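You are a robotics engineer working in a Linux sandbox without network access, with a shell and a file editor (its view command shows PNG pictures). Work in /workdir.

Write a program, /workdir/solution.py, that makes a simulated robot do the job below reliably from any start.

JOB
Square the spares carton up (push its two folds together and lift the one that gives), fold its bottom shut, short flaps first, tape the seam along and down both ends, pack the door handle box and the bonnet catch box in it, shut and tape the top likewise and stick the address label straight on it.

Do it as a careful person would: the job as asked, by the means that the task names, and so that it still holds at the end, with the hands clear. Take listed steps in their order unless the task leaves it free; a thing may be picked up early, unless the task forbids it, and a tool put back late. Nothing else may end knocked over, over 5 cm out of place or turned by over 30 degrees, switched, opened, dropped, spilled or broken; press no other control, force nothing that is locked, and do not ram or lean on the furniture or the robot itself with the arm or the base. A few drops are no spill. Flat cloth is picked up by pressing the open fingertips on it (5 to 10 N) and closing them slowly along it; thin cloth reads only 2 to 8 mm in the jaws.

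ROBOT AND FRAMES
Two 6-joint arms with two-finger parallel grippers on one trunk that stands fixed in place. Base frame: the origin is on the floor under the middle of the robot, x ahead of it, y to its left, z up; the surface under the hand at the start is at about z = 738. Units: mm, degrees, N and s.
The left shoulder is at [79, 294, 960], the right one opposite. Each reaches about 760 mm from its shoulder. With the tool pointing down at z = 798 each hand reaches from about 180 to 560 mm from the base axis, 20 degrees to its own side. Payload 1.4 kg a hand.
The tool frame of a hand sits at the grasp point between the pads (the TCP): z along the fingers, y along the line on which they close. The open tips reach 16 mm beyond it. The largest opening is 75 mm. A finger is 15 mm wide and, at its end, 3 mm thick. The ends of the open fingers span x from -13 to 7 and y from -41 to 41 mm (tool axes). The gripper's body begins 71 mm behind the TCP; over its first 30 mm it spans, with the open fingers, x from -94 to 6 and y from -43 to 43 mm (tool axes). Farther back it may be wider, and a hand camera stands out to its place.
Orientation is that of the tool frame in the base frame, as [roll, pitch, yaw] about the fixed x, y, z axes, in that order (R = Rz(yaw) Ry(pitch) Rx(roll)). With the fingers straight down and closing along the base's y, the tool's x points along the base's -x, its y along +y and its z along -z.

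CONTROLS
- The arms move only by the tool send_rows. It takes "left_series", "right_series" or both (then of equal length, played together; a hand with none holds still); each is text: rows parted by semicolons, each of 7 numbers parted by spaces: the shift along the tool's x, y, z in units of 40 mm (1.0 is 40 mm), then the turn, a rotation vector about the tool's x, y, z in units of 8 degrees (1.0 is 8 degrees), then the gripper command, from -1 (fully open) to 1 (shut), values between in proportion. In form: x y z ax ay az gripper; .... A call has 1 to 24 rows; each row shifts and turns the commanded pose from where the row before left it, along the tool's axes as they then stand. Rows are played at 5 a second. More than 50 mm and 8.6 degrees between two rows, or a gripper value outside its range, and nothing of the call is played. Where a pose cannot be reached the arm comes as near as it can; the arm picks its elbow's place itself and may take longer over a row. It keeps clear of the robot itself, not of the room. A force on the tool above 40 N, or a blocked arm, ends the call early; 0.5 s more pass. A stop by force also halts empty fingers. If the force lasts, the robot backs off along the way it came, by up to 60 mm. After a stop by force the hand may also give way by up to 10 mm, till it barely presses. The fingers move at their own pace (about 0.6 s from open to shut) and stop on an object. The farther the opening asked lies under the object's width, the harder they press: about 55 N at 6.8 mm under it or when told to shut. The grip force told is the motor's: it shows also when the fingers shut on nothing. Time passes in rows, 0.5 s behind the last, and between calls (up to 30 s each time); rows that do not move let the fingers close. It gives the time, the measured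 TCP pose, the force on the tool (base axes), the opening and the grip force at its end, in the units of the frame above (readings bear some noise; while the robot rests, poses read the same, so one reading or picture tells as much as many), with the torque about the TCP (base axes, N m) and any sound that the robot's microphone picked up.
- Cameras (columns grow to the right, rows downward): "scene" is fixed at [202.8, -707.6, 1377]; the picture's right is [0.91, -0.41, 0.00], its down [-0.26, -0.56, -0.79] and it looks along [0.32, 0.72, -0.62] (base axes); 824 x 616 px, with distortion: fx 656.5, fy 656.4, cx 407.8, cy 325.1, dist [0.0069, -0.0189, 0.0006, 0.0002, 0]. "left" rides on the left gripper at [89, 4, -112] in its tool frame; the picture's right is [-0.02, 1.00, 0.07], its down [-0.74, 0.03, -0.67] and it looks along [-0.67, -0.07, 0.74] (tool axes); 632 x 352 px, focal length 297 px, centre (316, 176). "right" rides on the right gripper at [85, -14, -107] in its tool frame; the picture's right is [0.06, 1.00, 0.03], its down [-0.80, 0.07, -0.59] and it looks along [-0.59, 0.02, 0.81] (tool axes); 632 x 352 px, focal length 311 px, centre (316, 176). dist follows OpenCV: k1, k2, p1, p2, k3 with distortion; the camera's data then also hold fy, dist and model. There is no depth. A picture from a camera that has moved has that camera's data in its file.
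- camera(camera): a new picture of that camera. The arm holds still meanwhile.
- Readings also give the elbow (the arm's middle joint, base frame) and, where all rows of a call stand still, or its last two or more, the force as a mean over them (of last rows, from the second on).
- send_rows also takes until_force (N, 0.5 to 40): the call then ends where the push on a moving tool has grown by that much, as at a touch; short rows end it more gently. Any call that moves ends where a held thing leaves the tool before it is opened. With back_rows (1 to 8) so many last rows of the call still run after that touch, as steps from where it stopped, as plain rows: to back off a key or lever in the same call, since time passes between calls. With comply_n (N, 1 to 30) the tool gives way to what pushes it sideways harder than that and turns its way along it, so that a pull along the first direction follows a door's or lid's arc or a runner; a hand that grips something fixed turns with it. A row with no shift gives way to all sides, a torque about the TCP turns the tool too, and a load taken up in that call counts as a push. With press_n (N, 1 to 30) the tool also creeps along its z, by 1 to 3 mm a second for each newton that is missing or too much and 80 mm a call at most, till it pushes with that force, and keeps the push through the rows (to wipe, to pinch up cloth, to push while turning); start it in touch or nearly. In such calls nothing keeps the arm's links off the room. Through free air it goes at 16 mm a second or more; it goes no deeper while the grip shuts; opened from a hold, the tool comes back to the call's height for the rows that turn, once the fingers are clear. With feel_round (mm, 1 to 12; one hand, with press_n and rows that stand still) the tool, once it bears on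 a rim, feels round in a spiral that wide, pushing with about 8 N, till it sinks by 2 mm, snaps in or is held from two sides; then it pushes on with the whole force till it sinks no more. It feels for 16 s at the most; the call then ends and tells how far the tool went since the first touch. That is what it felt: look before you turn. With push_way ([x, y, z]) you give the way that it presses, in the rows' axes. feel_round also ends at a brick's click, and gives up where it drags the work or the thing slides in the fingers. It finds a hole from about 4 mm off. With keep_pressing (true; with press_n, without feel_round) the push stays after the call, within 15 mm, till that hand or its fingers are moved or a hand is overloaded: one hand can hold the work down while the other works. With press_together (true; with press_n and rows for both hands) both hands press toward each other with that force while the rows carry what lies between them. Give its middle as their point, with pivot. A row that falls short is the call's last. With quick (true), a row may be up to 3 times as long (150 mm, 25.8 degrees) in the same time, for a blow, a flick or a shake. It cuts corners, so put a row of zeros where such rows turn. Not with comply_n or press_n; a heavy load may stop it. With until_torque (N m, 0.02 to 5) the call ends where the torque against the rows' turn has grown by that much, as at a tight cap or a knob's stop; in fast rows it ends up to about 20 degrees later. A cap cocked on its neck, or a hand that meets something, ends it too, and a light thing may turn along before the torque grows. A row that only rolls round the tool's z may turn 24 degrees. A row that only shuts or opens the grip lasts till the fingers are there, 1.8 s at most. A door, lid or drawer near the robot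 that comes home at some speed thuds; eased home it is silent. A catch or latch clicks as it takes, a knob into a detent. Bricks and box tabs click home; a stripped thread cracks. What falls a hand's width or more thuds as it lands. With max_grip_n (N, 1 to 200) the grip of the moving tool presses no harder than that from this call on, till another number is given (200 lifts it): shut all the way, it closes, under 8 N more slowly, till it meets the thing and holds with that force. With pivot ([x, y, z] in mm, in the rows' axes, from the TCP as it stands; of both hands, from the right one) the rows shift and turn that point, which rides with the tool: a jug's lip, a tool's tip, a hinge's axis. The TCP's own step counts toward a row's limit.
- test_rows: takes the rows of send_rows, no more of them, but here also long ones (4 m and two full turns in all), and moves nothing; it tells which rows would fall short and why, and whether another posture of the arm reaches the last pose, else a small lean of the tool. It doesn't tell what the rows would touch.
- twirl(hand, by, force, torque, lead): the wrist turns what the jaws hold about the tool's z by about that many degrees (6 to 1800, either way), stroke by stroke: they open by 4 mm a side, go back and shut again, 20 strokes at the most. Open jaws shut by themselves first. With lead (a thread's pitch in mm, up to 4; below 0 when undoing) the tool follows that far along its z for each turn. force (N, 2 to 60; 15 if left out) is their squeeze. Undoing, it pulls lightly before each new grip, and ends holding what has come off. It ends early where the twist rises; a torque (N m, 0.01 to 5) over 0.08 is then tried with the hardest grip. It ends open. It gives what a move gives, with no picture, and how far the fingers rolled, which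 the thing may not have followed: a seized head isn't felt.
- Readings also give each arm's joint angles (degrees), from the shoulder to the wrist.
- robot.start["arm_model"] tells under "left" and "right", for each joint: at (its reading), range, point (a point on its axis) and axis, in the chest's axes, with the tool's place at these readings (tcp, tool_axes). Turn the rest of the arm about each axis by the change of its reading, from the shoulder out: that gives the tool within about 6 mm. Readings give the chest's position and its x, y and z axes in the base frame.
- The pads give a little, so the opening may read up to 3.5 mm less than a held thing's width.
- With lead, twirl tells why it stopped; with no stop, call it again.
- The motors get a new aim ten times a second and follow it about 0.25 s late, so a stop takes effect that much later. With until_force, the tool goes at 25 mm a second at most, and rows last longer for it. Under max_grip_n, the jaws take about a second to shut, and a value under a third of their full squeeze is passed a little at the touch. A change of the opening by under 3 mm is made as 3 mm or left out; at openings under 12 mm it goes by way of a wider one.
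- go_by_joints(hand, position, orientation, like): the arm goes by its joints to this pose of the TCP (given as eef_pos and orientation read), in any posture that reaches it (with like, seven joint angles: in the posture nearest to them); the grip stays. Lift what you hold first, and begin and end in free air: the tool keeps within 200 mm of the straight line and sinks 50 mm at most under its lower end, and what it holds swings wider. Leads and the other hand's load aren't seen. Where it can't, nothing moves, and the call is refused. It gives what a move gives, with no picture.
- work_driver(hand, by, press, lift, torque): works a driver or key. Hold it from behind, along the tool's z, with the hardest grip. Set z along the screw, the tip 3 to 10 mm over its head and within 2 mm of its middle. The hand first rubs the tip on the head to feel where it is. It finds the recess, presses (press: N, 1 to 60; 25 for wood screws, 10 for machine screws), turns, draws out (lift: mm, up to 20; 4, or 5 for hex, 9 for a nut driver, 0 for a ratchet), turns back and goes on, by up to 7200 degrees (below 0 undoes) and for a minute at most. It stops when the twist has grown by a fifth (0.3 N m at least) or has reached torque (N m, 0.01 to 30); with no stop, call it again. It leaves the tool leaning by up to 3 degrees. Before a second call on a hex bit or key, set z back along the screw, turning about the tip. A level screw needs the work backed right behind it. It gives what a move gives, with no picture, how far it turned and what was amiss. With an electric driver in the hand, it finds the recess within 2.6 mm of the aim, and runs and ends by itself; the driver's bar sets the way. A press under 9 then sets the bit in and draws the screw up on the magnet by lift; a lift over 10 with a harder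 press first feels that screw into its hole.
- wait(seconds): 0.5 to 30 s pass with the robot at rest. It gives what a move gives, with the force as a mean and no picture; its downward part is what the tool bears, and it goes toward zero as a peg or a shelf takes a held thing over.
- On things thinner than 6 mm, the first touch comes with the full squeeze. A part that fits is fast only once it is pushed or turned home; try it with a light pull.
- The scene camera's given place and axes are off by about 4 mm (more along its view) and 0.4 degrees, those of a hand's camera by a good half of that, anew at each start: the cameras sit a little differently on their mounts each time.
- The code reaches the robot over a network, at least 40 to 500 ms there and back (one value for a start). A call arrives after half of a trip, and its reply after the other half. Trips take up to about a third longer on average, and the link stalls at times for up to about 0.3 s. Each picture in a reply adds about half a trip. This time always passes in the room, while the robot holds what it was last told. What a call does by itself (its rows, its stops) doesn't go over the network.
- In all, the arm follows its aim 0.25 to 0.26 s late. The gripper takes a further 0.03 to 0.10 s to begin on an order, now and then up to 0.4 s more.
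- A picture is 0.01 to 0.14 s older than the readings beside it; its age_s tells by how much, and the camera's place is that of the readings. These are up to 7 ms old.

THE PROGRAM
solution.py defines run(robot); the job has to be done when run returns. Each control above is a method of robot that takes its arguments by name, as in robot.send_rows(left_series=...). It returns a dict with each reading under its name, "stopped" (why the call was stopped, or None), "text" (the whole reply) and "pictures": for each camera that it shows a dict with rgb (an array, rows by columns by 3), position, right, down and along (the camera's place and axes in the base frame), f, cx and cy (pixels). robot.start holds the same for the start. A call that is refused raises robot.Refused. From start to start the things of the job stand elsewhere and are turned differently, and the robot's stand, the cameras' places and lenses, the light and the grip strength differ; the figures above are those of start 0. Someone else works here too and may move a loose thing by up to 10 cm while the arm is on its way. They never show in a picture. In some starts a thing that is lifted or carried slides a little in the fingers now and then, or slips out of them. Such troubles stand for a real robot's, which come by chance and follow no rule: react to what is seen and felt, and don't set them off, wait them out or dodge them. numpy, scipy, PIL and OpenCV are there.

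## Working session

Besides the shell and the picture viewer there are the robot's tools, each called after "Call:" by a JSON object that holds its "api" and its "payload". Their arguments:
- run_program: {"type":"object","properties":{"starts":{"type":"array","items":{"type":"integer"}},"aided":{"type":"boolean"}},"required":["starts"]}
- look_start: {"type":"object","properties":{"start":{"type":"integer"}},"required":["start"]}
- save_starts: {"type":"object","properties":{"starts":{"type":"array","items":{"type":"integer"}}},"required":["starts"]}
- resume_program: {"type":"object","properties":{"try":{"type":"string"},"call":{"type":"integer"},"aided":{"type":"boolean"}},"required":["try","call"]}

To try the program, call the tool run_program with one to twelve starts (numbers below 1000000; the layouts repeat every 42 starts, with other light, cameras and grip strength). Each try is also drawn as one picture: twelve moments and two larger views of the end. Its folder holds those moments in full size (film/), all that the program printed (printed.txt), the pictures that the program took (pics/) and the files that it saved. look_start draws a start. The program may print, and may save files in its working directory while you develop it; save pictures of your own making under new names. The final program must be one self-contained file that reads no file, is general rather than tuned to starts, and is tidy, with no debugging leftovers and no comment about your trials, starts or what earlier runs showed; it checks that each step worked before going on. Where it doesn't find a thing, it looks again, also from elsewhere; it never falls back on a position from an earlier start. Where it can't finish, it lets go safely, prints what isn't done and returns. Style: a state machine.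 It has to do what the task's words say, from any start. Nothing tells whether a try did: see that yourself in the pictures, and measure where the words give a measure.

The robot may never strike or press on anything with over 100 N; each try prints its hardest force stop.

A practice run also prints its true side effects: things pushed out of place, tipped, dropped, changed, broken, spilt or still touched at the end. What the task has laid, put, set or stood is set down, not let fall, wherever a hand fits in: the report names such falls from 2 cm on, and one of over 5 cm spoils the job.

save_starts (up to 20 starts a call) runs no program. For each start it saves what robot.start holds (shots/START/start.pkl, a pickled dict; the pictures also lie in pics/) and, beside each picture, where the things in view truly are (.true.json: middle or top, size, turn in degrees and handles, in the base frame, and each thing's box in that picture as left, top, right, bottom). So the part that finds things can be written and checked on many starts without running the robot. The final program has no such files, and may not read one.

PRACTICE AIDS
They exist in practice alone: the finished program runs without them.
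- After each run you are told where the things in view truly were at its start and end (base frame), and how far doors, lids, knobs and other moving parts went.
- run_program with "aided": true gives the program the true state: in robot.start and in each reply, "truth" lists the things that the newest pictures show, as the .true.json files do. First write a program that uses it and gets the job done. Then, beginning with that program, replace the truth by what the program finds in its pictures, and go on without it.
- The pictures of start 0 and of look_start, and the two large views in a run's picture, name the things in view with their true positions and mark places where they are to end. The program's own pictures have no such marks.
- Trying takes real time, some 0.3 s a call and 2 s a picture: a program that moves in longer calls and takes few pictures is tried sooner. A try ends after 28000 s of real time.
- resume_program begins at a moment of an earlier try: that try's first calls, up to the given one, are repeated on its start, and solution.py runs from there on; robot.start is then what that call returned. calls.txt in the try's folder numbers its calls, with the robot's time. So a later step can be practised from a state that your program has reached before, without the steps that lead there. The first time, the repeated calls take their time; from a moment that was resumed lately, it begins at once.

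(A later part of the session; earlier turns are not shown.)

```bash
cd /workdir && cat src/rig.py
```

```text
# ---------------------------------------------------------------- moving the arms
# A way is a list of stations. A station is a true tool pose, or such a pose and the force
# with which the tool is to push there; the soft joints are sent that much beyond the pose.

NO_PUSH = np.zeros(3)
TRUNK = [block(np.eye(4), (-200, -438, 0), (168, 438, 860)),
         block(np.eye(4), (-100, -50, 0), (10, 50, 2000))]


class Trouble(Exception):
    """A step cannot go on as planned."""


class NoRoom(Trouble):
    """A move was not begun, because it is out of reach or something is in its way."""


def other_hand(hand):
    return HANDS[hand == "left"]


def with_push(station):
    return station if isinstance(station, tuple) else (station, NO_PUSH)


def poses_of(way):
    return np.array([with_push(station)[0] for station in way])


class Arm:
    """One arm: where it is read, where it truly aims, and what it holds."""

    def __init__(self, hand, reply):
        self.hand = hand
        self.offsets = np.zeros(6)          # true joint angles less the read ones
        self.read_joints, self.push = np.zeros(6), NO_PUSH
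        self.take(None)
        self.read(reply)
        self.opening = self.width
        self.rest_here()

    def read(self, reply):
        turn = Rotation.from_euler("xyz", reply[self.hand + "_orientation"], degrees=True)
        self.reading = pose(reply[self.hand + "_eef_pos"], turn.as_matrix())
        q = joints_for(self.hand, self.reading)[0]
        q += droop(self.hand, q, self.load(q, self.push))
        q[0] = np.clip(self.read_joints[0], q[0] - PLAY[0], q[0] + PLAY[0])
        self.read_joints = q
        self.width, self.posture = reply[self.hand + "_width"], list(reply[self.hand + "_joint angles"])

    def rest_here(self):
        self.command, self.joints = self.reading, self.read_joints + self.offsets
        self.push, self.trim = NO_PUSH, np.zeros(6)

    def take(self, thing, grip=None):
        """Notes what the hand holds, by which grip, and from which point it then pushes."""
        self.thing, self.grip, self.held, self.point = thing, grip, (), TIP
        if thing:
            balls = thing.balls()
            self.held = np.c_[apply(inv(grip), balls[:, :3]), balls[:, 3]]
            self.point = apply(inv(grip), thing.point)

    @property
    def aim(self):
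        return link_frames(self.hand, self.joints)[-1]

    @property
    def place(self):
        return link_frames(self.hand, self.read_joints + self.offsets)[-1]

    @property
    def busy(self):
        return len(self.held) > 0 or self.push.any()

    @property
    def holds(self):
        return bool(self.thing) and abs(self.width + 1 - self.thing.girth) < 7

    @property
    def lag(self):
        """From where the point that pushes is, to where it should be."""
        return apply(self.aim, self.point) - apply(self.place, self.point)

    def balls(self):
        return shunned(arm_balls(self.hand, self.joints, self.width, self.held))

    def sweeps(self, way):
        """The balls of the arm at all stations of a way."""
        q = self.solve(poses_of(way))[0]
        centres, radii = shunned(arm_balls(self.hand, q, self.width, self.held))
        return centres.reshape(-1, 3), np.tile(radii, len(way))

    def solve(self, poses):
        q, margin = joints_for(self.hand, poses)
        read = q - self.offsets
        return q, np.minimum(margin, np.minimum(read - JOINT_LOW, JOINT_HIGH - read).min(-1))

    def takes(self, postures, poses):
        """Whether the arm takes just these postures for their poses, with room to spare."""
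        q, margin = self.solve(poses)
        return (np.abs(q - postures).max(-1) < 1) & (margin > 6)

    def load(self, q, push):
        """The motors' torque for a push and for the weight of what is held."""
        tool = link_frames(self.hand, q)[-1]
        torque = jacobian(self.hand, q, apply(tool, self.point))[:, :3] @ push
        if self.thing:
            balance = apply(tool @ inv(self.grip), self.thing.balance)
            torque += jacobian(self.hand, q, balance)[:, 2] * self.thing.weight
        return torque

    def command_for(self, q, push):
        load = self.load(q, push)
        q = q - self.offsets - droop(self.hand, q, load) + self.trim + np.degrees(load / STIFFNESS)
        return link_frames(self.hand, np.clip(q, JOINT_LOW + 2, JOINT_HIGH - 2))[-1]

    def series(self, commands):
        """The text of the rows that lead from the present command through some others."""
        grip, lines = np.clip(1 - self.opening / 37.5, -1, 1), []
        for a, b in itertools.pairwise([self.command, *commands]):
            step = inv(a) @ b
            numbers = [*step[:3, 3] / 40, *to_rotvec(step[:3, :3]) / 8, grip]
            lines.append(" ".join(f"{n:.5f}" for n in numbers))
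        return "; ".join(lines)


class Rig:
    """Plans and plays the moves of both arms."""

    def __init__(self, robot):
        self.robot = robot
        self.arms = {hand: Arm(hand, robot.start) for hand in HANDS}
        self.sounds = ""

    def note(self, reply):
        for arm in self.arms.values():
            arm.read(reply)
        self.sounds += str(reply.get("heard") or "")

    def wait(self, seconds):
        self.note(self.robot.wait(seconds=seconds))

    def play(self, rows, **options):
        """Plays rows of (joint angles, push, command) for one hand or both."""
        for first in range(0, len(next(iter(rows.values()))), 24):
            call = {self.arms[hand]: rows[hand][first:first + 24] for hand in rows}
            reply = self.robot.send_rows(**options, **{
                arm.hand + "_series": arm.series([row[2] for row in call[arm]]) for arm in call})
            for arm in call:
                arm.joints, arm.push, arm.command = call[arm][-1]
            self.note(reply)
            if reply["stopped"]:
                for arm in call:
                    arm.rest_here()
                raise Trouble(reply["stopped"])
            for hand in rows:
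                if f"{hand} hand out of reach" in reply["text"]:
                    self.realign(hand)

    def rows_along(self, legs, step, turn):
        """Cuts legs into rows; a leg gives, for each hand, joint angles and push at t in 0..1."""
        rows = {hand: [] for hand in legs[0]}
        last = {hand: self.arms[hand].command for hand in rows}
        loaded = {hand: self.arms[hand].command_for(*at(0)) for hand, at in legs[0].items()}
        for left in range(round(max(apart(last[hand], loaded[hand])[1] for hand in rows) / 4), 0, -1):
            for hand, at in legs[0].items():
                last[hand] = blend(last[hand], loaded[hand], 1 / left)
                rows[hand].append((*at(0), last[hand]))
        for leg in legs:
            count = 1
            for hand, at in leg.items():
                point = pose(self.arms[hand].point)
                far, turned = apart(*[self.arms[hand].command_for(*at(t)) @ point for t in (0, 1)])
                count = max(count, math.ceil(max(far / step, turned / turn)))
            while True:
                new = {hand: [(*s, self.arms[hand].command_for(*s))
                              for s in map(at, np.linspace(0, 1, count + 1)[1:])]
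                       for hand, at in leg.items()}
                steps = [apart(a, b) for hand in new for a, b in
                         itertools.pairwise([last[hand]] + [row[2] for row in new[hand]])]
                if np.all(np.max(steps, 0) < (48, 8.4)):
                    break
                count += 1 + count // 3
                if count > 300:
                    raise Trouble("the arm cannot follow that way")
            for hand in rows:
                rows[hand] += new[hand]
                last[hand] = new[hand][-1][2]
        return rows

    def follow(self, step=20, turn=6, **ways):
        """Takes the hands straight from station to station, in step with each other."""
        def line(arm, a, b):
            point = pose(arm.point)

            def at(t):
                q, margin = arm.solve(blend(a[0] @ point, b[0] @ point, t) @ inv(point))
                if margin < -4:
                    raise NoRoom(f"the {arm.hand} hand cannot reach that pose")
                return q, a[1] + t * (b[1] - a[1])
            return at

        legs = [{} for _ in range(max(map(len, ways.values())))]
        for hand, way in ways.items():
            arm = self.arms[hand]
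            way = [(arm.aim, arm.push)] + [with_push(s) for s in way + way[-1:] * len(legs)]
            for leg, (a, b) in zip(legs, itertools.pairwise(way)):
                leg[hand] = line(arm, a, b)
        self.play(self.rows_along(legs, step, turn))

    def go(self, step=20, turn=6, **stations):
        self.follow(step, turn, **{hand: [station] for hand, station in stations.items()})

    def jaws(self, squeeze=200, **openings):
        rows = {}
        for hand, opening in openings.items():
            arm = self.arms[hand]
            arm.opening = opening
            rows[hand] = [(arm.joints, arm.push, arm.command)]
        self.play(rows, max_grip_n=squeeze)

    def settle(self, hand):
        """Takes out, in free air, what friction leaves between aim and place."""
        arm = self.arms[hand]
        arm.trim = arm.trim + np.clip(arm.joints - arm.read_joints - arm.offsets, -2, 2)
        self.go(**{hand: arm.aim})

    def track(self, hand, way):
        """Rolls along a surface, and takes out at each station how far the hand has strayed."""
        arm = self.arms[hand]
        for T, push in way:
            self.go(8, 4, **{hand: (T, push)})
            normal = push / max(np.linalg.norm(push), 0.5)
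            given = normal * (arm.lag @ normal)
            if np.linalg.norm(arm.lag - given) > 45:
                raise Trouble(f"the {hand} hand has strayed from its way")
            strayed = arm.solve(shifted(T, -given))[0] - arm.read_joints - arm.offsets
            arm.trim = arm.trim + 0.7 * np.clip(strayed, -2.5, 2.5)

    def realign(self, hand):
        """Makes the robot's commanded pose agree with the one that is kept here."""
        arm = self.arms[hand]
        for arm.command in (arm.command, arm.reading):
            turn = Rotation.from_matrix(arm.command[:3, :3]).as_euler("xyz", degrees=True)
            with suppress(self.robot.Refused):
                return self.note(self.robot.go_by_joints(
                    hand=hand, position=arm.command[:3, 3].tolist(), orientation=turn.tolist(),
                    like=arm.posture))
        raise Trouble(f"the {hand} hand is at the end of its reach")

    def steer(self, stations, squeeze):
        """Brings what both hands squeeze along a direction on to its place against friction."""
        lead = {hand: np.zeros(3) for hand in stations}
        for _ in range(2):
            miss = {hand: (self.arms[hand].lag - lead[hand]) * (1, 1, 0) for hand in stations}
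            common = sum(miss.values()) @ squeeze / 2
            for hand in stations:
                lead[hand] += 0.7 * (miss[hand] + (common - miss[hand] @ squeeze) * squeeze)
            self.go(8, **{hand: (shifted(T, lead[hand]), push) for hand, (T, push) in stations.items()})

    def bend(self, hand, stroke, inward):
        """One hand bends a flap along a stroke, and the other holds against it. Early in the
        stroke, both push harder till they have come as near to each other as they should."""
        def push_to(stations, extra=0):
            stations = [(T, push + extra * inward) for T, push in stations]
            self.follow(6, 5, **{hand: stations, holder.hand: [
                (hold, down - (push @ inward) * inward) for _, push in stations]})

        pusher, holder = self.arms[hand], self.arms[other_hand(hand)]
        hold, down, more = holder.aim, holder.push * Z, 0
        slack = holder.lag * down.any()
        push_to(stroke[:1])
        for station in stroke[1:4]:
            for _ in range(4):
                push_to([station], more)
                lag = (pusher.lag - holder.lag + slack) @ inward
                more += np.clip(0.08 * (lag + 2), -1.5, 1.5)
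                if lag < 5:
                    break
            if lag > 15:
                raise Trouble("a flap does not give")
        push_to(stroke[4:])

    def clearance(self, hand, q, blocks, opening, held, other, touching=False):
        """The least gap of each posture; with touching, the fingertips are left out."""
        balls = arm_balls(hand, q, opening, held)
        gaps = gaps_to_blocks(balls, blocks + TRUNK)
        upper, lower = [(balls[0][..., part, :], balls[1][part])
                        for part in (slice(0, 4), slice(11, None))]
        gap = np.minimum(gaps[..., 1:-4 if touching else None].min(-1),
                         gap_between(upper, lower) - 10)
        return gap if other is None else np.minimum(gap, gap_between(shunned(balls), other) - 15)

    def rate(self, hand, poses, blocks, opening=0, held=(), other=None):
        """For each row of poses, the least room that it leaves, in mm or in degrees of a joint."""
        q, room = self.arms[hand].solve(poses)
        room = room.min(-1)
        near = room > -5
        if near.any():
            gaps = [self.clearance(hand, some, blocks, opening, held, other, touching=True).min(-1)
                    for some in np.array_split(q[near], 1 + near.sum() // 150)]
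            room[near] = np.minimum(room[near], np.concatenate(gaps))
        return room

    def choose(self, hand, make, options, blocks, cost=lambda *option: 0, ample=10, **carried):
        """Of all combinations of options, the one for which make gives the best way."""
        options = list(itertools.product(*options))
        room = self.rate(hand, np.array([poses_of(make(*o)) for o in options]), blocks, **carried)
        merit = 4 * np.minimum(room, ample) + 20 * np.minimum(room, 2) - [cost(*o) for o in options]
        if room[merit.argmax()] < -3:
            raise NoRoom(f"the {hand} hand has no room for that")
        return options[merit.argmax()]

    def swing(self, hand, postures):
        """Takes an arm straight by its joints through some postures."""
        def line(a, b):
            return {hand: lambda t: (a + t * (b - a), NO_PUSH)}

        arm = self.arms[hand]
        arm.trim = np.zeros(6)
        legs = [line(a, b) for a, b in itertools.pairwise([arm.joints, *postures])]
        self.play(self.rows_along(legs, *((25, 6) if arm.thing else (40, 8))))

    def travel(self, hand, goal, blocks, berth=12):
        """Takes a hand through free air, by way of up to two other postures."""
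        arm, other = self.arms[hand], self.arms[other_hand(hand)].balls()
        start, (end, margin) = arm.joints, arm.solve(with_push(goal)[0])
        if margin < -3 or gap_between(arm.sweeps([goal]), other) < 5:
            raise NoRoom(f"the {hand} hand cannot reach that pose")

        def gap(q):
            return self.clearance(hand, q, blocks, max(arm.width, arm.opening), arm.held, other)

        def free(a, b):
            t = np.linspace(0, 1, 4 + int(np.abs(b - a).max() / 2.5))
            gaps = gap(a + t[:, None] * (b - a))
            ends = np.minimum(gaps[0] - 2 + 40 * t, gaps[-1] + 38 - 40 * t)
            return np.all(gaps >= np.minimum(berth, ends))

        if free(start, end):
            return self.swing(hand, [end])
        random = np.random.default_rng(0)
        vias = (start + (end - start) * np.clip(random.uniform(-0.5, 1.5, (1500, 1)), 0, 1)
                + random.normal(size=(1500, 6)) * random.uniform(4, 35, (1500, 1)))
        vias = np.clip(vias, JOINT_LOW + 14, JOINT_HIGH - 14)
        vias = vias[arm.takes(vias, link_frames(hand, vias)[-1]) & (gap(vias) > 1.6 * berth)]
        vias = vias[np.argsort(sum(np.linalg.norm(vias - q, axis=1) for q in (start, end)))]
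        firsts, lasts = [], []
        for via in vias[:400]:
            out, back = free(start, via), free(via, end)
            if out and back:
                return self.swing(hand, [via, end])
            firsts += [via] if out else []
            lasts += [via] if back else []
        for a, b in itertools.product(firsts[:40], lasts[:40]):
            if free(a, b):
                return self.swing(hand, [a, b, end])
        if berth > 3:
            return self.travel(hand, goal, blocks, 3)
        raise NoRoom(f"the {hand} hand finds no free way")
```

```bash
cd /workdir && cat src/things.py
```

```text
# ---------------------------------------------------------------- the things of the job
# A thing is drawn as a list of parts, each the corners of a convex solid and its colour. It
# is found by changing its values till that drawing fits the pictures best.

CUBE = np.array(list(itertools.product((-1, 1), repeat=3)))


def slab(low, high):
    return np.where(CUBE < 0, vec(*low), vec(*high))


def drum(x, y, radius, low, high):
    return np.array([(x + radius * cos(a), y + radius * sin(a), z)
                     for a in range(0, 360, 15) for z in (low, high)])


def patch(low, high):
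    """Points that cover a rectangle just above the bench."""
    return np.mgrid[low[0]:high[0]:9j, low[1]:high[1]:7j, 20:21].reshape(3, -1).T


class Thing:
    """Something that stands on the bench; its frame lies on the bench top."""

    name, size = "", (0, 0, 0)
    sure = 0.5                              # the likeness from which it counts as found
    weight, squeeze = 0, 200                # N
    stand_off = 140                         # from how far aside it is looked at
    balance = point = vec(0, 0, 20)         # its centre of gravity, and where it bears on the work

    def __init__(self):
        self.x, self.y, self.z, self.yaw = 450.0, -200.0, 740.0, 0.0

    @property
    def frame(self):
        return level(self.x, self.y, self.z, self.yaw)

    @property
    def middle(self):
        return apply(self.frame, Z * self.size[2] / 2)

    def put(self, frame):
        self.x, self.y, self.z, self.yaw = *frame[:3, 3], heading(frame[:3, 0])

    def bounds(self):
        """Opposite corners of the blocks that hold the thing, in its frame."""
        x, y, z = self.size
        return [((-x / 2, -y / 2, 0), (x / 2, y / 2, z))]

    def blocks(self):
        return [block(self.frame, *corners) for corners in self.bounds()]

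    def outline(self):
        return np.vstack([patch(*corners) for corners in self.bounds()])

    def balls(self):
        """Balls that fill the thing, in its frame."""
        x, y, z = self.size
        return np.array([(a, 0, z / 2, 0.55 * y) for a in np.linspace(0.4 * y - x / 2, x / 2 - 0.4 * y, 4)])

    def parts(self):
        raise NotImplementedError

    def sketch(self):
        """The parts by which it is told from above."""
        return self.parts()

    def support(self, views):
        """The sum of what the pictures show under the drawing, and the area of it in view."""
        frame = self.frame
        parts = [(apply(frame, corners), colour) for corners, colour in self.parts()]
        colours = sorted({colour for _, colour in parts})
        total = area = 0
        for view in views:
            pixels = [view.pixels(corners) for corners, _ in parts]
            low, high = [np.clip(end, 0, view.free.shape[::-1]).astype(int)
                         for end in (np.vstack(pixels).min(0), np.vstack(pixels).max(0) + 2)]
            if np.any(high <= low) or min(view.depths(c).min() for c, _ in parts) < 10:
                continue
            window = np.s_[low[1]:high[1], low[0]:high[0]]
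            drawing = np.zeros((high - low)[::-1], np.uint8)
            for corners, (_, colour) in zip(pixels, parts):
                paint(drawing, corners - low, colours.index(colour) + 1)
            for number, colour in enumerate(colours, 1):
                total += view.shows(colour, window)[drawing == number].sum() / 100
            area += np.count_nonzero(drawing * view.free[window])
        return total, area

    def likeness(self, views):
        total, area = self.support(views)
        return total / (area + 100)

    def clearest(self, views, count=10):
        return sorted(views, key=lambda view: -self.support([view])[0])[:count]

    def refine(self, views, **steps):
        """Fits the named values, beginning with steps of the given sizes."""
        def misfit(values):
            vars(self).update(zip(steps, values * sizes))
            return -self.support(views)[0]

        sizes = vec(*steps.values())
        values = np.array([getattr(self, name) for name in steps]) / sizes
        for scale in (1, -0.6, 0.3):
            simplex = values + scale * np.eye(len(steps) + 1)[:, 1:]
            values = minimize(misfit, values, method="Nelder-Mead", options={
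                "initial_simplex": simplex, "xatol": 0.03, "fatol": np.inf}).x
        misfit(values)

    def fit(self, views):
        self.refine(views, x=6, y=6, yaw=4)

    def follow(self, views, bench, reach, others):
        """Finds the thing at or within reach of its last place, and tells whether it is sure."""
        here, elsewhere = copy.copy(self), copy.copy(self)
        here.fit(views)
        if here.likeness(views) < 0.85:
            elsewhere.search(views, reach, others)
            elsewhere.put(bench.at(elsewhere.x, elsewhere.y, elsewhere.yaw))
            elsewhere.fit(views)
            if elsewhere.support(views)[0] > 1.05 * max(here.support(views)[0], 0):
                here = elsewhere
        found = here.likeness(here.clearest(views, 2)) > self.sure
        if found:
            vars(self).update(vars(here))
        return found

    def search(self, views, reach, others=()):
        """Tries every place within reach of the last one, and every turn, in a view from above."""
        grid = np.moveaxis(np.mgrid[-reach:reach:5.0, -reach:reach:5.0, :1][..., 0], 0, -1)
        grid += self.frame[:3, 3]
        parts, charts = self.sketch(), []
        for corners, colour in parts:
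            points = grid + Z * corners[:, 2].max()
            charts.append(sum(view.sample(view.shows(colour), points) / 100 for view in views)
                          / (0.3 + sum(view.sample(view.free, points) for view in views)))
        taken = gaps_to_blocks((grid + Z * 15, 8), others) < 0
        best = -np.inf
        for yaw in range(0, 360, 6):
            drawing, score = np.zeros((101, 101), np.uint8), -9.0 * taken
            for number, (corners, _) in enumerate(parts, 1):
                paint(drawing, (corners @ rot(Z, yaw).T)[:, 1::-1] / 5 + 50, number)
            for number, chart in enumerate(charts, 1):
                part = np.float32(drawing == number)
                rim = cv2.dilate(part, np.ones((7, 7))) - part
                score += cv2.filter2D(chart, -1, part / part.sum() - 0.7 * rim / rim.sum(),
                                      borderType=cv2.BORDER_CONSTANT)
            if score.max() > best:
                best = score.max()
                self.put(level(*grid.reshape(-1, 3)[score.argmax()], yaw))


class SmallBox(Thing):
    """A coloured box with a white band along its top."""

    sure, weight, squeeze = 0.15, 1.5, 20

    def __init__(self, name, colour, length, proportions):
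        super().__init__()
        self.name, self.colour, self.length, self.proportions = name, colour, length, proportions

    @property
    def size(self):
        return self.length * vec(1, *self.proportions)

    @property
    def girth(self):
        return self.size[1]

    def parts(self):
        return [(slab((-.5, -.5, 0), (.5, .5, 1)) * self.size, "some " + self.colour),
                (slab((-.48, -.42, 1), (.48, -.02, 1)) * self.size, "any")]

    def search(self, views, reach, others=()):
        def merit(frame):
            self.put(frame)
            return self.support(views)[0]

        super().search(views, reach, others)
        self.put(max([self.frame @ level(x, y, 0, yaw) for x in (-15, 0, 15)
                      for y in range(-49, 50, 7) for yaw in (0, 180)], key=merit))


class Feeder(Thing):
    """The feeder with the label, whose free end points along -y."""

    name, size, sure = "address label", (120, 118, 75), 0.35
    label_end, loaded = vec(0, -83, 75), True

    def blocks(self):
        return super().blocks() + [block(self.frame, (-38, -83, 0), (38, 0, 75))] * self.loaded

    def parts(self):
        return [(slab((-59, -51, 0), (59, 58, 73)), "dark"),
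                (slab((-38, -83, 75), (38, 31, 75)), "pale")]


class Label(Thing):
    """The address label where it lies on the carton."""

    name = "label"

    def parts(self):
        return [(slab((-65, -42, 0), (65, 42, 0)), "card"), (slab((-57, -38, 0), (57, 38, 0)), "no card")]


class Leaflet(Thing):
    """A printed board that leans back; it is found from the places of spots on it."""

    name, size = "leaflet", (420, 193, 265)
    board = pose((0, -96, 0), rot(X, 60))

    def __init__(self, spots, bench):
        super().__init__()
        heights = spots[:, 2] - np.c_[spots[:, :2], np.ones(len(spots))] @ bench.plane
        raised = (heights > 25) & (heights < 280) & (gaps_to_blocks((spots, 15), bench.beyond()) > 0)
        spots, heights, most = spots[raised], heights[raised], 0
        for yaw in range(-180, 0):
            along, depth, _ = (spots @ rot(Z, yaw)).T
            depth = depth - heights * cos(60) / sin(60) + 96
            agree = np.abs(depth - depth[:, None]) < 6
            if agree.sum(1).max(initial=0) > most:
                on = agree[agree.sum(1).argmax()]
                middle = np.percentile(along[on], (1, 99)).mean() + 6, depth[on].mean(), 0
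                self.put(bench.at(*(rot(Z, yaw) @ middle)[:2], yaw))
                most = on.sum()
        if most < 30:
            raise Trouble("the leaflet was not found")

    def parts(self):
        return [(apply(self.board, slab((-210, 0, 0), (210, 305, 0))), "pale")]

    def blocks(self):
        return [block(self.frame @ self.board, (-215, 0, -20), (215, 310, 5)),
                block(self.frame, (-215, -80, 0), (215, 100, 40))]


class Gun(Thing):
    """The tape gun on its side: x runs along the handle to the nose, the roll lies toward y."""

    name, size, sure = "tape gun", (307, 125, 58), 0.25
    weight, balance, point, girth = 4.5, vec(10, 0, 29), vec(129, -50, 29), 22
    stand_off = 30

    def parts(self, roll="some card"):
        return [(slab((-153, -27, 18), (-33, -7, 42)), "bluish"), (drum(26, 7, 54, 5, 53), roll),
                (drum(26, 7, 38, 54, 54), "any"), (drum(26, 7, 36, 54, 54), "bluish")]

    def sketch(self):
        return self.parts("card")

    def bounds(self):
        return [((-154, -28, 0), (0, -6, 44)), ((-30, -48, 0), (82, 62, 58)), ((82, -63, 0), (154, 20, 58))]

    def balls(self):
        return np.array([(26 + 30 * cos(a), 7 + 30 * sin(a), 29, 30) for a in range(0, 360, 60)]
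                        + [(141, -50, 15, 15), (141, -50, 43, 15), (110, -15, 29, 29)]
                        + [(x, -17, 29, 17) for x in (-60, -100, -140)])


class HeldGun(Gun):
    """The gun in a hand; it may have slid along its handle, or swung between the pads."""

    def __init__(self, tool, grip):
        super().__init__()
        self.tool, self.first_grip, self.slid, self.swung = tool, grip, 0.0, 0.0

    @property
    def grip(self):
        return pose(self.slid * X) @ self.first_grip @ pose(R=rot(Y, self.swung))

    @property
    def frame(self):
        return self.tool @ inv(self.grip)

    def parts(self):
        return [(slab((100, -50, -5), (175, -50, 63)), "no tape"),
                (np.vstack([drum(141, -50, 10, 5, 53), drum(110, -40, 12, 5, 53)]), "some tape")]

    def sight(self, view):
        """Fits both values to a view along the seam, and tells whether the roller was seen."""
        def merit(name, value):
            setattr(self, name, value)
            return self.support([view])[0]

        for _ in range(2):
            self.swung = max(np.arange(-20, 20, 0.3), key=partial(merit, "swung"))
            self.slid = max(np.arange(-35, 35.0), key=partial(merit, "slid"))
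        seen = self.support([view])[0] > 100
        self.swung *= seen
        return seen


SIDES = ("right", "back", "left", "front")
CARD, FLAP = 3.4, 76.5


class Carton(Thing):
    """A tube of 210 by 150 mm inside, with x along its length. Lying, its top points along y.
    Standing, each side names the angle by which its upper flap is folded in."""

    name, sure = "carton", 0.2

    def __init__(self):
        super().__init__()
        self.lying, self.skew, self.lower = True, 2.0, 0
        self.right = self.back = self.left = self.front = 0.0

    @classmethod
    def standing(cls, frame, lower):
        carton = cls()
        carton.lying, carton.skew, carton.lower = False, 90.0, lower
        carton.put(frame)
        return carton

    @property
    def tube(self):
        """The frame in the middle of the tube, with z toward the end that is worked on."""
        if self.lying:
            return self.frame @ pose(Z * (CARD + 75 * sin(self.skew)), rot(X, 90))
        return self.frame @ pose(Z * self.waist)

    @property
    def waist(self):
        """The height of its middle when it stands: on its bottom, or on its open flaps."""
        return 54.5 if self.lower else 127

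    @property
    def middle(self):
        return self.tube[:3, 3]

    @property
    def top(self):
        return self.tube @ pose(54 * Z)

    def walls(self):
        """For each side, in the tube's frame: the hinge of its flap (x along it, y outward,
        z up), half its length and half its height."""
        across, out = vec(cos(self.skew), sin(self.skew), 0), vec(sin(self.skew), -cos(self.skew), 0)
        places = [(105 * X, out, 75, 46.7), (75 * across, Y, 105, 50.6)]
        places += [(-middle, -outward, *sizes) for middle, outward, *sizes in places]
        return {side: (level(*middle[:2], height, heading(outward) - 90), length, height)
                for side, (middle, outward, length, height) in zip(SIDES, places)}

    def hinge(self, side):
        return self.tube @ self.walls()[side][0]

    def panels(self, tube):
        """The blocks of the upper flap, the wall and the lower flap of each side."""
        panels = []
        for side, (hinge, length, height) in self.walls().items():
            hinge, flap = tube @ hinge, ((2.5 - length, 0, 0), (length - 2.5, CARD, FLAP))
            under = pose(-2 * height * Z, rot(Y, 180) @ rot(X, self.lower))
            panels += [block(hinge @ pose(R=rot(X, getattr(self, side))), *flap),
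                       block(hinge, (-length, 0, -2 * height), (length, CARD, 0)),
                       block(hinge @ under, *flap)]
        return panels

    def blocks(self):
        return self.panels(self.tube)

    def parts(self):
        return [(apply(frame, CUBE * half), "card")
                for frame, half in self.panels(inv(self.frame) @ self.tube)]

    def sketch(self):
        if self.skew < 20:
            return [(slab((-180, -126, 0), (180, 126, 10)), "card"),
                    (slab((25, -6, 12), (125, 20, 12)), "ink")]
        return [(slab((-108, -78, 0), (108, 78, 100)), "card")]

    def edge_support(self, views, side):
        """How well the pictures show the edges of a flap where other panels do not hide them."""
        panels = self.blocks()
        frame, half = panels.pop(3 * SIDES.index(side))
        ends = [((-1, 1), (1, 1), 16), ((-1, -.4), (-1, 1), 5), ((1, -.4), (1, 1), 5)]
        rim = [np.linspace((a[0], y, a[1]), (b[0], y, b[1]), n) for a, b, n in ends for y in (-1, 1)]
        points = apply(frame, np.vstack(rim) * half)
        along = np.vstack([np.gradient(line, axis=0) for line in rim]) @ frame[:3, :3].T
        frames, halves = np.array([inv(f) for f, _ in panels]), np.array([[h] for _, h in panels])
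        total = 0
        for view in views:
            start = apply(frames, points)
            sight = apply(frames, view.place[None, :3, 3]) - start + 1e-9
            near, far = np.sort([(-halves - start) / sight, (halves - start) / sight], 0)
            hidden = np.any(np.maximum(near.max(-1), 0.01) < far.min(-1), 0)
            x, y = unit(view.pixels(points + along) - view.pixels(points) + 1e-9).T
            across, down = view.sample(view.slopes, points[None])[0].T
            edge = np.clip((np.abs(across * y - down * x) - np.abs(across * x + down * y)) / 0.07, 0, 1)
            total += (edge - 0.25) @ (view.sample(view.free, points[None])[0] * ~hidden)
        return total

    def read_flaps(self, views):
        """Fits the flaps one by one, once from where they are taken to be and once from upright."""
        def merit(side, angle):
            setattr(self, side, angle)
            return self.support(views)[0] / 60 + self.edge_support(views, side)

        readings = []
        for _ in range(2):
            for side in SIDES:
                setattr(self, side, max(np.arange(-18.0, 115, 3), key=partial(merit, side)))
            edges = sum(self.edge_support(views, side) for side in SIDES)
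            readings.append((self.support(views)[0] / 60 + edges, [getattr(self, side) for side in SIDES]))
            self.set_flaps(0.0, self.lower)
        vars(self).update(zip(SIDES, max(readings)[1]))

    def set_flaps(self, upper, lower):
        vars(self).update(dict.fromkeys(SIDES, upper), lower=lower)

    def contains(self, thing):
        return np.all(np.abs(apply(inv(self.frame), thing.middle)[:2]) < (105, 75))

    def tape_contrast(self, views):
        """Down the left end, along the top and down the right end: by how much the colour of the
        seam differs from that of the card on both sides; NaN where no picture shows it."""
        faces = [(pose((-109, 0, -26), rot(Y, -90)), 16), (np.eye(4), 96), (pose((109, 0, -26), rot(Y, 90)), 16)]
        contrasts = []
        for face, half in faces:
            face, contrast = self.top @ face, vec(np.nan)
            grid = apply(face, [[(x, y + dy, 0) for y in (-43, 0, 43) for dy in range(-9, 10, 3)]
                                for x in range(-half, half + 1, 8)])
            for view in views:
                if unit(view.place[:3, 3] - face[:3, 3]) @ face[:3, 2] > 0.3:
                    strips = np.log(view.sample(view.rgb, grid).reshape(-1, 3, 7, 3).mean(2) + 8)
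                    strips[view.sample(view.free, grid).reshape(-1, 3, 7).min(2) < 0.99] = np.nan
                    contrast = np.fmax(contrast, np.fmin(*np.linalg.norm(np.diff(strips, axis=1), axis=2).T))
            contrasts.append(contrast)
        return contrasts

    def open_to(self, skew):
        """Opens the lying tube about its lower wall."""
        self.put(self.frame @ pose(75 * (cos(skew) - cos(self.skew)) * X))
        self.skew = skew

    def search(self, views, reach, others=()):
        yaw = self.yaw
        super().search(views, reach, others)
        if self.skew >= 20:
            self.yaw = yaw

    def fit(self, views):
        def merit(skew):
            self.open_to(skew)
            return self.support(views)[0]

        if self.lying:
            self.set_flaps(0.0, self.lower)
            self.open_to(max((2.0, 30.0, 55.0, 85.0), key=merit))
        self.refine(views, x=15, y=15, yaw=6)
        if self.skew >= 20:
            for _ in range(2):
                if not self.lying:
                    self.read_flaps(views)
                self.refine(views, x=5, y=5, yaw=3, skew=4)
        if self.lying and not 20 <= self.skew < 150:
            self.skew = 2.0
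            self.refine(views, x=5, y=5, yaw=3)


class Bench:
    """The bench of 1100 by 800 mm. Its frame lies at the front corner by the side wall, with x
    toward the back wall."""

    def __init__(self, views, z):
        self.plane = vec(0, 0, z)
        grid = np.moveaxis(np.mgrid[-1400:1400:4.0, -1400:1400:4.0, z:z + 0.5][..., 0], 0, -1)
        total, count = 0, 1
        for view in views:
            seen = cv2.erode(view.sample(view.free, grid), np.ones((3, 3)))[..., None] > 0.99
            shade = view.sample(np.log(view.rgb.mean(2) + 18), grid)
            total, count = total + seen * np.dstack(np.gradient(shade)), count + seen
        best = -np.inf
        for yaw in range(-65, 30):
            turn = cv2.getRotationMatrix2D((350, 350), -yaw, 1)
            inward, sideways = np.moveaxis(
                cv2.warpAffine(total / count, turn, (700, 700)) @ rot(Z, yaw)[:2, :2], -1, 0)
            front, back = [np.cumsum(np.clip((sign * inward - 2 * abs(sideways)) / 0.1, 0, 1), 1)
                           for sign in (1, -1)]
            side = np.cumsum(np.clip((abs(sideways) - 2 * abs(inward)) / 0.05, 0, 1), 0)
            front, back, side = [cv2.dilate(edge, np.ones((3, 3))) + edge for edge in (
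                front[:, 275:] - front[:, :-275], back[:, 275:] - back[:, :-275],
                side[200:] - side[:-200])]
            score = front[:-200] + back[200:] + side[:, 275:] + side[:, :-275]
            if score.max() > best:
                best, (i, j) = score.max(), np.unravel_index(score.argmax(), score.shape)
                self.frame = level(*rot(Z, yaw) @ grid[i, j + 275], yaw)

    def level_with(self, things):
        """Lays the top through the feet of some things."""
        feet = np.array([thing.frame[:3, 3] for thing in things])
        spread = feet - feet.mean(0)
        slope = np.linalg.solve(spread[:, :2].T @ spread[:, :2] + 150 ** 2 * np.eye(2),
                                spread[:, :2].T @ spread[:, 2])
        self.plane = np.r_[slope, feet.mean(0) @ np.r_[-slope, 1]]

    def at(self, x, y, yaw=0):
        return level(x, y, self.plane @ (x, y, 1), yaw)

    def places(self, xs, ys, yaws):
        return np.array([self.at(*place) for place in itertools.product(xs, ys, yaws)])

    def beyond(self):
        """Blocks that fill the room around the top."""
        return [block(self.frame, (x - 2000, y - 2000, -500), (x + 2000, y + 2000, 500))
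                for x, y in ((-2000, 0), (2800, 0), (0, 2000), (0, -3100))]

    def blocks(self):
        top = pose(Z * self.plane[2], axes(np.r_[-self.plane[:2], 1], X))
        return [block(top, (-500, -1500, -700), (1500, 1500, 0)),
                block(self.frame, (60, -10, -700), (900, 200, 1500)),
                block(self.frame, (790, -2000, -700), (1000, 200, 1500))]
```

```bash
cd /workdir && cat tools/snap.py | head -120; cat tools/sub.py; cat src/hooks2.py; cat mm.sh
```

```text
"""J=job('059',k): the Job of a snapshot (k=None: end), offline"""
import sys,pickle,glob,os,time
exec(open('/workdir/tools/off.py').read())
for _n in ('ways','job'): exec(compile(open('/workdir/src/%s.py'%_n).read(),'/workdir/src/%s.py'%_n,'exec'))
_h=open('/workdir/src/hooks.py').read(); exec(_h[_h.index('def _thaw'):_h.index('class _Rec')])
def job(d,k=None):
    L=pickle.load(open(rundir(d)+'/log.pkl','rb')); return _thaw(L['end'] if k is None else L['snaps'][k][2],None,{})
def why(J,hand,T,blocks,opening=0,held=()):
    q,m=J.arms[hand].solve(T); b=arm_balls(hand,q,opening,held); g=np.array([gaps_to_blocks(b,[k]) for k in blocks+TRUNK])[:,1:-4]; i,j=np.unravel_index(g.argmin(),g.shape)
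    return 'q %s margin %.0f gap %.0f block %d/%d ball %d'%(q.round(),m,g.min(),i,len(blocks),j+1)
def trace(d,k,t0,t1,frame='frame',least=0):
    """tips in the carton frame of snapshot k, with true wall/flap angles"""
    J=job(d,k); L=pickle.load(open(rundir(d)+'/log.pkl','rb')); C=getattr(J.carton,frame) if isinstance(frame,str) else frame
    for n,kw,r in L['calls']:
        H=[h for h in HANDS if h+'_series' in kw]
        if t0<=r.get('clock',0)<=t1 and H and max(np.linalg.norm(r[h+'_force']) for h in H)>least:
            for h in H: J.arms[h].read(r)
            print(r['clock'],*['%s%d %s F%s'%(h[0],kw[h+'_series'].count(';')+1,apply(inv(C)@J.arms[h].place,J.arms[h].point).round().astype(int),(vec(*r[h+'_force'])@C[:3,:3]).round().astype(int)) for h in H],' '.join('%s%.0f'%(''.join(w[0] for w in t['name'].split()[2:4]),t['now']) for t in r.get('truth') or [] if 'now' in t and abs(t['now'])>2 and 'back wall' not in t['name'] and 'right wall' not in t['name'] and not (J.carton.lower and 'bottom' in t['name'])),r.get('heard') or '',tipped(r,C))
def grid(ims,cols=3,w=421):
    ims=[cv2.resize(i,(w,w*352//632),interpolation=cv2.INTER_AREA) for i in ims]; ims+=[0*ims[0]]*(-len(ims)%cols)
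    cv2.imwrite('/workdir/v/a.png',np.vstack([np.hstack(ims[i:i+cols]) for i in range(0,len(ims),cols)]))
def seen(d,nos,things=()): return [draw(v,things) for v in developed(d+'$',nos)[1].values()]
np.set_printoptions(precision=1,suppress=True,linewidth=170)
def tipped(r,C):
    for t in r.get('truth') or []:
        if t['name'].endswith(' wall'):
            w=-unit(t['axis'])@C[:3,:3]; return 'T%s'%np.degrees(np.arcsin(w[:2]*np.sign(w[2]))).round().astype(int) if .5<abs(w[2])<.9993 else ''
    return ''
def spans(state,pat='06[1-9]*'):
    for d in sorted(glob.glob('/workdir/runs/'+pat)):
        try: S=pickle.load(open(d+'/log.pkl','rb'))['snaps']
        except Exception: continue
        for k,s in enumerate(S[:-1]):
            if s[0]==state: yield d.split('/')[-1]+'$',k,s[1],S[k+1][1]
def best(J,hand,make,options,room,show=True,**k):
    O=list(itertools.product(*options)); W=np.array([poses_of(make(*o)) for o in O]); r=J.rig.rate(hand,W,room,**k); o=r.argmax()
    each=[J.rig.rate(hand,T[None,None],room,**k)[0] for T in W[o]]; i=int(np.argmin(each))
    if show: print(hand,O[o],'room %.0f at %d:'%(r[o],i),why(J,hand,W[o][i],room,k.get('opening',0)))
    return W[o]
def cmds(d,k,h):
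    L=pickle.load(open(rundir(d)+'/log.pkl','rb')); J=job(d,k); T=J.arms[h].command; t0=L['snaps'][k][1]
    for n,kw,r in L['calls']:
        if r.get('clock',0)>t0+.01 and n=='go_by_joints' and kw['hand']==h: T=pose(kw['position'],Rotation.from_euler('xyz',kw['orientation'],degrees=True).as_matrix())
        if r.get('clock',0)>t0+.01 and h+'_series' in kw:
            for row in kw[h+'_series'].split(';'):
                v=np.array(row.split(),float); T=T@pose(v[:3]*40,from_rotvec(v[3:6]*8))
            J.arms[h].read(r); yield r,T,J.arms[h].reading
def history(d,word):
    L=pickle.load(open(rundir(d)+'/log.pkl','rb')); last={}
    for n,kw,r in L['calls']:
        for t in r.get('truth') or []:
            if word in t['name']:
                p=np.array(t['centre'] if 'centre' in t else t['center'])
                if t['name'] not in last or np.linalg.norm(p-last[t['name']])>3: last[t['name']]=p; print(r['clock'],t['name'],p.round(),t.get('turn'),[h for h in HANDS if h+'_series' in kw])
def sub(f,a,b):
    f='/workdir/src/%s.py'%f if '/' not in f else f
    s=open(f).read(); assert s.count(a)==1,(f,s.count(a),a[:70]); open(f,'w').write(s.replace(a,b))
def between(f,a,b,new):
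    f='/workdir/src/%s.py'%f if '/' not in f else f
    s=open(f).read(); assert s.count(a)==1,(f,s.count(a),a[:70]); i=s.index(a); j=s.index(b,i+1) if b else len(s); open(f,'w').write(s[:i]+new+s[j:])
_T0=_time.process_time()
def _truth_of(t):
    """true frame of a thing (moved into the calibrated frame once the gauge is known)"""
    T=_R.truth; n={'tape gun':'blue tape gun','address label':'label feeder','carton':'spares carton'}.get(t.name,t.name); G=getattr(_J,'gauge',np.eye(4)); extra=''
    if t.name=='carton':
        T={k.replace('spares carton ',''):v for k,v in T.items() if v['clock']>=_R.last['clock']-12}
        wall=[n for n in ('left wall','right wall','back wall') if n in T][0]
        w=-unit(T[wall]['axis']); th=T[wall]['now'] if wall!='back wall' else 180-T[wall]['now']
        u=sum(sg*unit(T[n]['axis']) for n,sg in (('back bottom flap',1),('back top flap',-1),('front bottom flap',-1),('front top flap',1)) if n in T)
        R=axes(np.cross(u,w),u); d=R@vec(cos(th),0,sin(th))*75; a=R[:,0]*105
        c=np.mean([vec(*T[n]['pivot'])-o for n,o in (('left wall',-a+d),('right wall',a-d),('back wall',a+d)) if n in T],0); up=w[2]>.5
        fl=[T.get(s+(' top' if up else ' bottom')+' flap',{}).get('now',np.nan) for s in (('right','front','left','back') if up else SIDES)]
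        extra='skew %.0f/%.0f rblf '%(t.skew,180-th if up else th)+' '.join('%.0f/%.0f'%(getattr(t,s),a) for s,a in zip(SIDES,fl))+(' TILT %.0f'%np.degrees(np.arccos(w[2])) if .1<abs(w[2])<.997 else '')
        return G@pose(c,rot(Z,heading(u))),t.middle,extra
    return G@level(*T[n]['centre'][:2],T[n]['foot_top_z'][0],T[n]['yaw']),t.frame[:3,3],'tilt %s'%T[n]['tilt'] if T[n]['tilt'] else ''
def _cmp(t,tag=''):
    try: F,p,x=_truth_of(t); e='err %s %.1f %s'%((p-F[:3,3]).round().astype(int),wrap(t.yaw-heading(F[:3,0]),180),x)
    except Exception as ex: e='skew %.0f rblf %s'%(t.skew,[int(getattr(t,s)) for s in SIDES]) if t.name=='carton' else ''
    print('  see',t.name[:6],'#%d'%_R.pics,'(%.0f %.0f %.0f)'%(t.x,t.y,t.yaw),e,tag)
def _wrap(cls,name,after):
    f=getattr(cls,name)
    def g(self,*a,**k): r=f(self,*a,**k); after(self,r,*a,**k); return r
    setattr(cls,name,g)
_wrap(Thing,'follow',lambda t,r,views,*a:_cmp(t,'%.2f'%t.likeness(t.clearest(views,2))+('' if r else ' NOT FOUND')))
def _gauge(j,r):
    if _R.truth:
        TH=[j.carton,j.feeder,*j.boxes]+[j.gun]*('blue tape gun' in _R.truth)
        A=np.array([t.frame[:3,3] for t in TH]); A[0]=j.carton.middle
        _R.truth={k:dict(v,clock=1e9) for k,v in _R.truth.items()}; B=np.array([_truth_of(t)[0][:3,3] for t in TH]); up=np.array([[0,0,150]])
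        R=Rotation.align_vectors(np.r_[A-A.mean(0),up],np.r_[B-B.mean(0),up])[0].as_matrix(); j.gauge=pose(A.mean(0)-R@B.mean(0),R); print('  gauge',A.mean(0)-B.mean(0),to_rotvec(R),'worst',np.abs(apply(j.gauge,B)-A).max(0))
        _R.truth={k:dict(v,clock=0) for k,v in _R.truth.items()}
    print('  bench',j.bench.frame[:3,3],round(heading(j.bench.frame[:3,0])),*['%s (%.0f %.0f %.0f)'%(t.name[:4],t.x,t.y,t.yaw) for t in j.things()])
def _gauge2(j,r):
    try: _gauge(j,r)
    except Exception as e: print('  no gauge',repr(e))
_wrap(Job,'survey',_gauge2)
_VERB=False
def _fol(rig,r,*a,**ways):
    if _VERB:
        C=_J.carton.top if _J.at_state in('tape','label','fold_short','fold_long') else _J.carton.frame; print('    t%.0f'%_R.last['clock'],*[x for h in ways for x in (h[0],apply(inv(C)@rig.arms[h].place,rig.arms[h].point).round().astype(int),'lag',(rig.arms[h].lag@C[:3,:3]).round().astype(int),'w%.0f'%rig.arms[h].width)],' '.join('%s%.0f'%(''.join(w[0] for w in n.split()[2:4]),t['now']) for n,t in sorted(_R.truth.items()) if abs(t.get('now',0))>2 and abs(t['now']-90)>3.5 and t['clock']==_R.last['clock'] and 'k wall' not in n and 'ht wall' not in n and not (_J.carton.lower and 'bottom' in n)))
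_wrap(Rig,'follow',_fol)
_wrap(Rig,'choose',lambda s,r,h,*a,**k:_VERB and print('    choose',h,r if np.ndim(r[0])==0 else ''))
_step=Job.step; _STOP=None
def _st(self,state):
    global _FIRST
    if _RESUME and state=='come_home': state=self.at_state
    self.at_state=state
    if self.leaflet: self.rig.wait(0.5)
    _SNAPS.append((state,_R.last['clock'],pickle.loads(pickle.dumps(_freeze(self))))); print('%d %s t%.0f cpu%.0f'%(len(_SNAPS)-1,state,_R.last['clock'],_time.process_time()-_T0))
    if (state==_STOP and len(_SNAPS)>1) or not hasattr(self,state) or sum(s[0]=='recover' for s in _SNAPS)>_MAXREC: return None
    return _step(self,state)
Job.step=_st
_wrap(HeldGun,'sight',lambda h,r,b:print('  sight #%d slid %.0f swung %.1f support %.0f'%(_R.pics,h.slid,h.swung,h.support([b])[0])))
_TC=[None]
def _tc(c,r,v): _TC[0]=r
_wrap(Carton,'tape_contrast',_tc)
_ct=Job.check_tape
def _ct2(self):
    try: return _ct(self)
    finally: _TC[0] and print('  tape #%d'%_R.pics,(100*_TC[0][0]).round(),'top min %.0f nan %d'%(100*np.nanmin(_TC[0][1]),np.isnan(_TC[0][1]).sum()),(100*_TC[0][2]).round())
Job.check_tape=_ct2
def _lf(l,r,views): F=inv(_J.carton.top)@l.frame; print('  label #%d at'%_R.pics,F[:2,3].round(),'yaw %.1f like %.2f'%(heading(F[:3,0]),l.likeness(views)))
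_wrap(Label,'fit',_lf)
# sh mm.sh "a,b" "c,d" [args]: two mocks in parallel
cd /workdir; export OMP_NUM_THREADS=1 OPENBLAS_NUM_THREADS=1
python3 -u tools/mock.py $1 $3 > /tmp/m1.txt 2>&1 & python3 -u tools/mock.py $2 $3 > /tmp/m2.txt 2>&1; wait; cat /tmp/m1.txt /tmp/m2.txt | cut -c1-220
```

```bash
cd /workdir && cat tools/tapes.py; python3 tools/tapes.py '075*' | cut -c1-200 | head -70
```

```text
"""python3 tools/tapes.py PATTERN: roller's place less its station, over all tapings"""
exec(open('/workdir/tools/snap.py').read())
import re
P=TAPE_APPROACH[1:]+TAPE_UP+TAPE_ALONG+TAPE_DOWN+TAPE_CUT; ALL=[]; RIP=[]
for d,k,t0,t1 in spans('tape',sys.argv[1]):
    T=open(rundir(d)+'/out.txt').read(); m=re.search(r'\n%d tape.*?swung (\S+)'%k,T,re.S); L=pickle.load(open(rundir(d)+'/log.pkl','rb'))
    if not m or L['snaps'][k+1][0]!='check_tape': continue
    J=job(d,k); C=job(d,k+1).carton.top; a=J.arms['right']; a.take(J.gun,a.grip@pose(R=rot(Y,float(m[1])))); R=[]; on=False; H=[]
    for n,kw,r in L['calls']:
        if not t0<r.get('clock',0)<t1: continue
        if n=='send_rows' and 'left_series' in kw and r['left_force'][2]>12: on=True
        if on and 'right_series' in kw and len(R)<len(P):
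            a.read(r); R.append(apply(inv(C)@a.place,a.point)-(P[len(R)][0],0,P[len(R)][1])); H.append(r.get('heard') or '')
    ALL.append(R); RIP.append(H); print(d,k,'wall %.0f'%R[4][0],'near %.0f'%R[-5][0],''.join('S' if 'snap' in h else 'r' if h else '.' for h in H))
A=np.array(ALL)
for i,p in enumerate(P): print(i,np.round(p,1),*['%s %4.0f %4.0f %4.0f |'%(n,*np.percentile(A[:,i,c],(0,50,100))) for c,n in enumerate('xyz')],'x-wall',np.percentile(A[:,i,0]-A[:,4,0],(0,50,100)).round())
075_start11$ 9 wall -5 near 2 ....rr....r.rrr.rrrrrrr....r.rS..
075_start14$ 10 wall -5 near 3 ...r.r....r.rrr.rrrrrrr...rr.rS..
075_start14$ 23 wall -7 near 3 ..rSrr....r.rrr.rrrrrrr...rr.rS..
075_start17$ 9 wall -5 near 3 ....rrr...r.rrr.rrrrrrr....r.rS..
075_start17$ 24 wall -5 near 5 ...rrr.r....rrr.rrrrrrr...rr.rS..
075_start18$ 10 wall -6 near 5 ....rr....r.rrr.rrrrrrr...rrr.S..
075_start18$ 26 wall -6 near 3 ...rSr....r.rrr.rrrrrrr....rr.S..
075_start19$ 11 wall -4 near 6 ...rrr....r.rrr.r.rrrrr....r.rS..
075_start19$ 24 wall -5 near 4 ..rSrr....r.rrr.rrrrrrr.....S.S..
075_start20$ 9 wall -6 near 4 ...rr.....r.rrr.rrrrrrr....r.rS..
075_start20$ 21 wall -6 near 4 ..r.rr....r.rrr.rrrrrrr...rr.rS..
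075_start7$ 9 wall -5 near 4 ....rr....r.rr..rrrrrrr....r.rS..
075_start7$ 22 wall -7 near 3 ...Sr.....r.r.r.rrrrrr.....r.rS..
075_start8$ 13 wall -11 near 0 ....rr....r..rr.rrrrrr...rrr.rS..
075_start8$ 27 wall -11 near -1 ..r.Sr....r.rrrrrrrrrr....rr.rS..
0 [150 -20  84   0] x   -6   -1    1 | y   -3   -1    1 | z    3    4    6 | x-wall [-1.  5.  9.]
1 [135 -51  87   0] x   -3   -0    1 | y   -1   -0    2 | z   -3    1    2 | x-wall [ 2.  5. 11.]
2 [121 -51  87   2] x   -7   -2   -0 | y   -5   -2    1 | z   -7   -3   -2 | x-wall [3. 4. 4.]
3 [121 -51  87   5] x  -11   -6   -4 | y   -4   -1    0 | z   -3   -2   -0 | x-wall [-0. -0.  1.]
4 [121 -35  87   5] x  -11   -6   -4 | y   -4   -3   -1 | z   -7   -5   -4 | x-wall [0. 0. 0.]
5 [121.  -18.   87.    4.5] x  -11   -5   -3 | y   -4   -2   -1 | z   -5   -2   -0 | x-wall [0. 1. 1.]
6 [121.   -6.   86.    2.5] x   -9   -3   -1 | y   -1    0    2 | z   -2    0    1 | x-wall [2. 3. 3.]
7 [119   7  84   1] x  -11   -8   -4 | y    1    4    5 | z   -1    2    5 | x-wall [-5. -2.  1.]
8 [107.   17.   84.    0.2] x   -2    0    4 | y   -3   -1    1 | z   -2   -0    2 | x-wall [ 3.  6. 11.]
9 [100.   12.5  85.    2. ] x   -3    0    3 | y   -7   -4    0 | z   -4   -1    2 | x-wall [3. 7. 9.]
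10 [94.  12.5 85.   7. ] x    2    4    7 | y   -5   -2   -1 | z   -6   -3   -0 | x-wall [ 7. 12. 15.]
11 [82.  12.5 85.   9. ] x   10   13   18 | y   -6   -3   -2 | z   -7   -3   -1 | x-wall [16. 21. 24.]
12 [64.  12.5 85.   9. ] x   -4    5   29 | y   -5   -2   -0 | z   -6   -3    0 | x-wall [ 2. 11. 40.]
13 [46.  12.5 85.   9. ] x  -16   -1    2 | y   -5   -4   -3 | z   -6   -2    0 | x-wall [-5.  5. 10.]
14 [28.  12.5 85.   9. ] x   -7   -1    2 | y   -6   -4   -3 | z   -6   -2    1 | x-wall [2. 5. 9.]
15 [28.  12.5 85.   9. ] x  -10   -6    0 | y  -11   -7   -3 | z   -5   -2    2 | x-wall [-5. -0.  5.]
16 [ 9.  12.5 77.5  8.7] x  -12  -10   -7 | y   -9   -7   -5 | z   -5   -2    2 | x-wall [-7. -4.  3.]
17 [-10.   12.5  70.    8.3] x   -7   -5   -1 | y   -7   -5   -3 | z   -5   -3    1 | x-wall [-3.  1.  8.]
18 [-29.   12.5  62.5   8. ] x   -9   -5   -0 | y   -6   -4   -2 | z   -5   -3    1 | x-wall [-4.  1.  7.]
19 [-48.   12.5  55.    7.7] x   -8   -3    0 | y   -6   -4   -2 | z   -5   -3    2 | x-wall [-1.  2.  8.]
20 [-67.   12.5  47.5   7.3] x   -7   -4    1 | y   -3   -2   -1 | z   -4   -2    2 | x-wall [-1.  4.  7.]
21 [-86.   12.5  40.    7. ] x   -6   -4   -2 | y   -2   -1    1 | z   -5   -2    2 | x-wall [-1.  2.  7.]
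22 [-95.   12.5  39.    4. ] x   -6   -3   -0 | y   -2   -0    3 | z   -4   -1    3 | x-wall [-1.  2.  9.]
23 [-104.    12.5   39.     1.5] x  -12   -7   -4 | y   -1    2    4 | z   -6   -2    4 | x-wall [-8. -1.  7.]
24 [-117.    10.5   39.     0.2] x  -11   -7   -3 | y    1    2    3 | z   -5   -1    3 | x-wall [-5.  0.  5.]
25 [-122   -8   39    1] x   -0    3    6 | y   -3   -1    2 | z    6    9   11 | x-wall [ 5.  9. 12.]
26 [-121.   -14.    39.     3.5] x   -1    3    5 | y   -5   -3    2 | z    0    4   18 | x-wall [ 6.  9. 10.]
27 [-121  -27   39    5] x   -1    4    8 | y   -6   -2    5 | z    1    5   30 | x-wall [ 7. 10. 13.]
28 [-121  -39   39    5] x   -1    3    6 | y  -11   -2   -1 | z  -18    3    6 | x-wall [ 7. 10. 12.]
29 [-121  -51   39    5] x   -2    3    7 | y   -8   -2   -0 | z  -12    3    6 | x-wall [ 7.  9. 12.]
30 [-121  -52   52    5] x   -1    3    6 | y   -5   -0    2 | z   -5    3    5 | x-wall [ 7.  9. 11.]
31 [-123  -53   61    5] x   -3    1    4 | y   -1    0    3 | z    2    5    8 | x-wall [6. 7. 9.]
32 [-126  -54   70    5] x   -3    1    3 | y    3    7   12 | z    8   12   17 | x-wall [ 3.  7. 11.]
```

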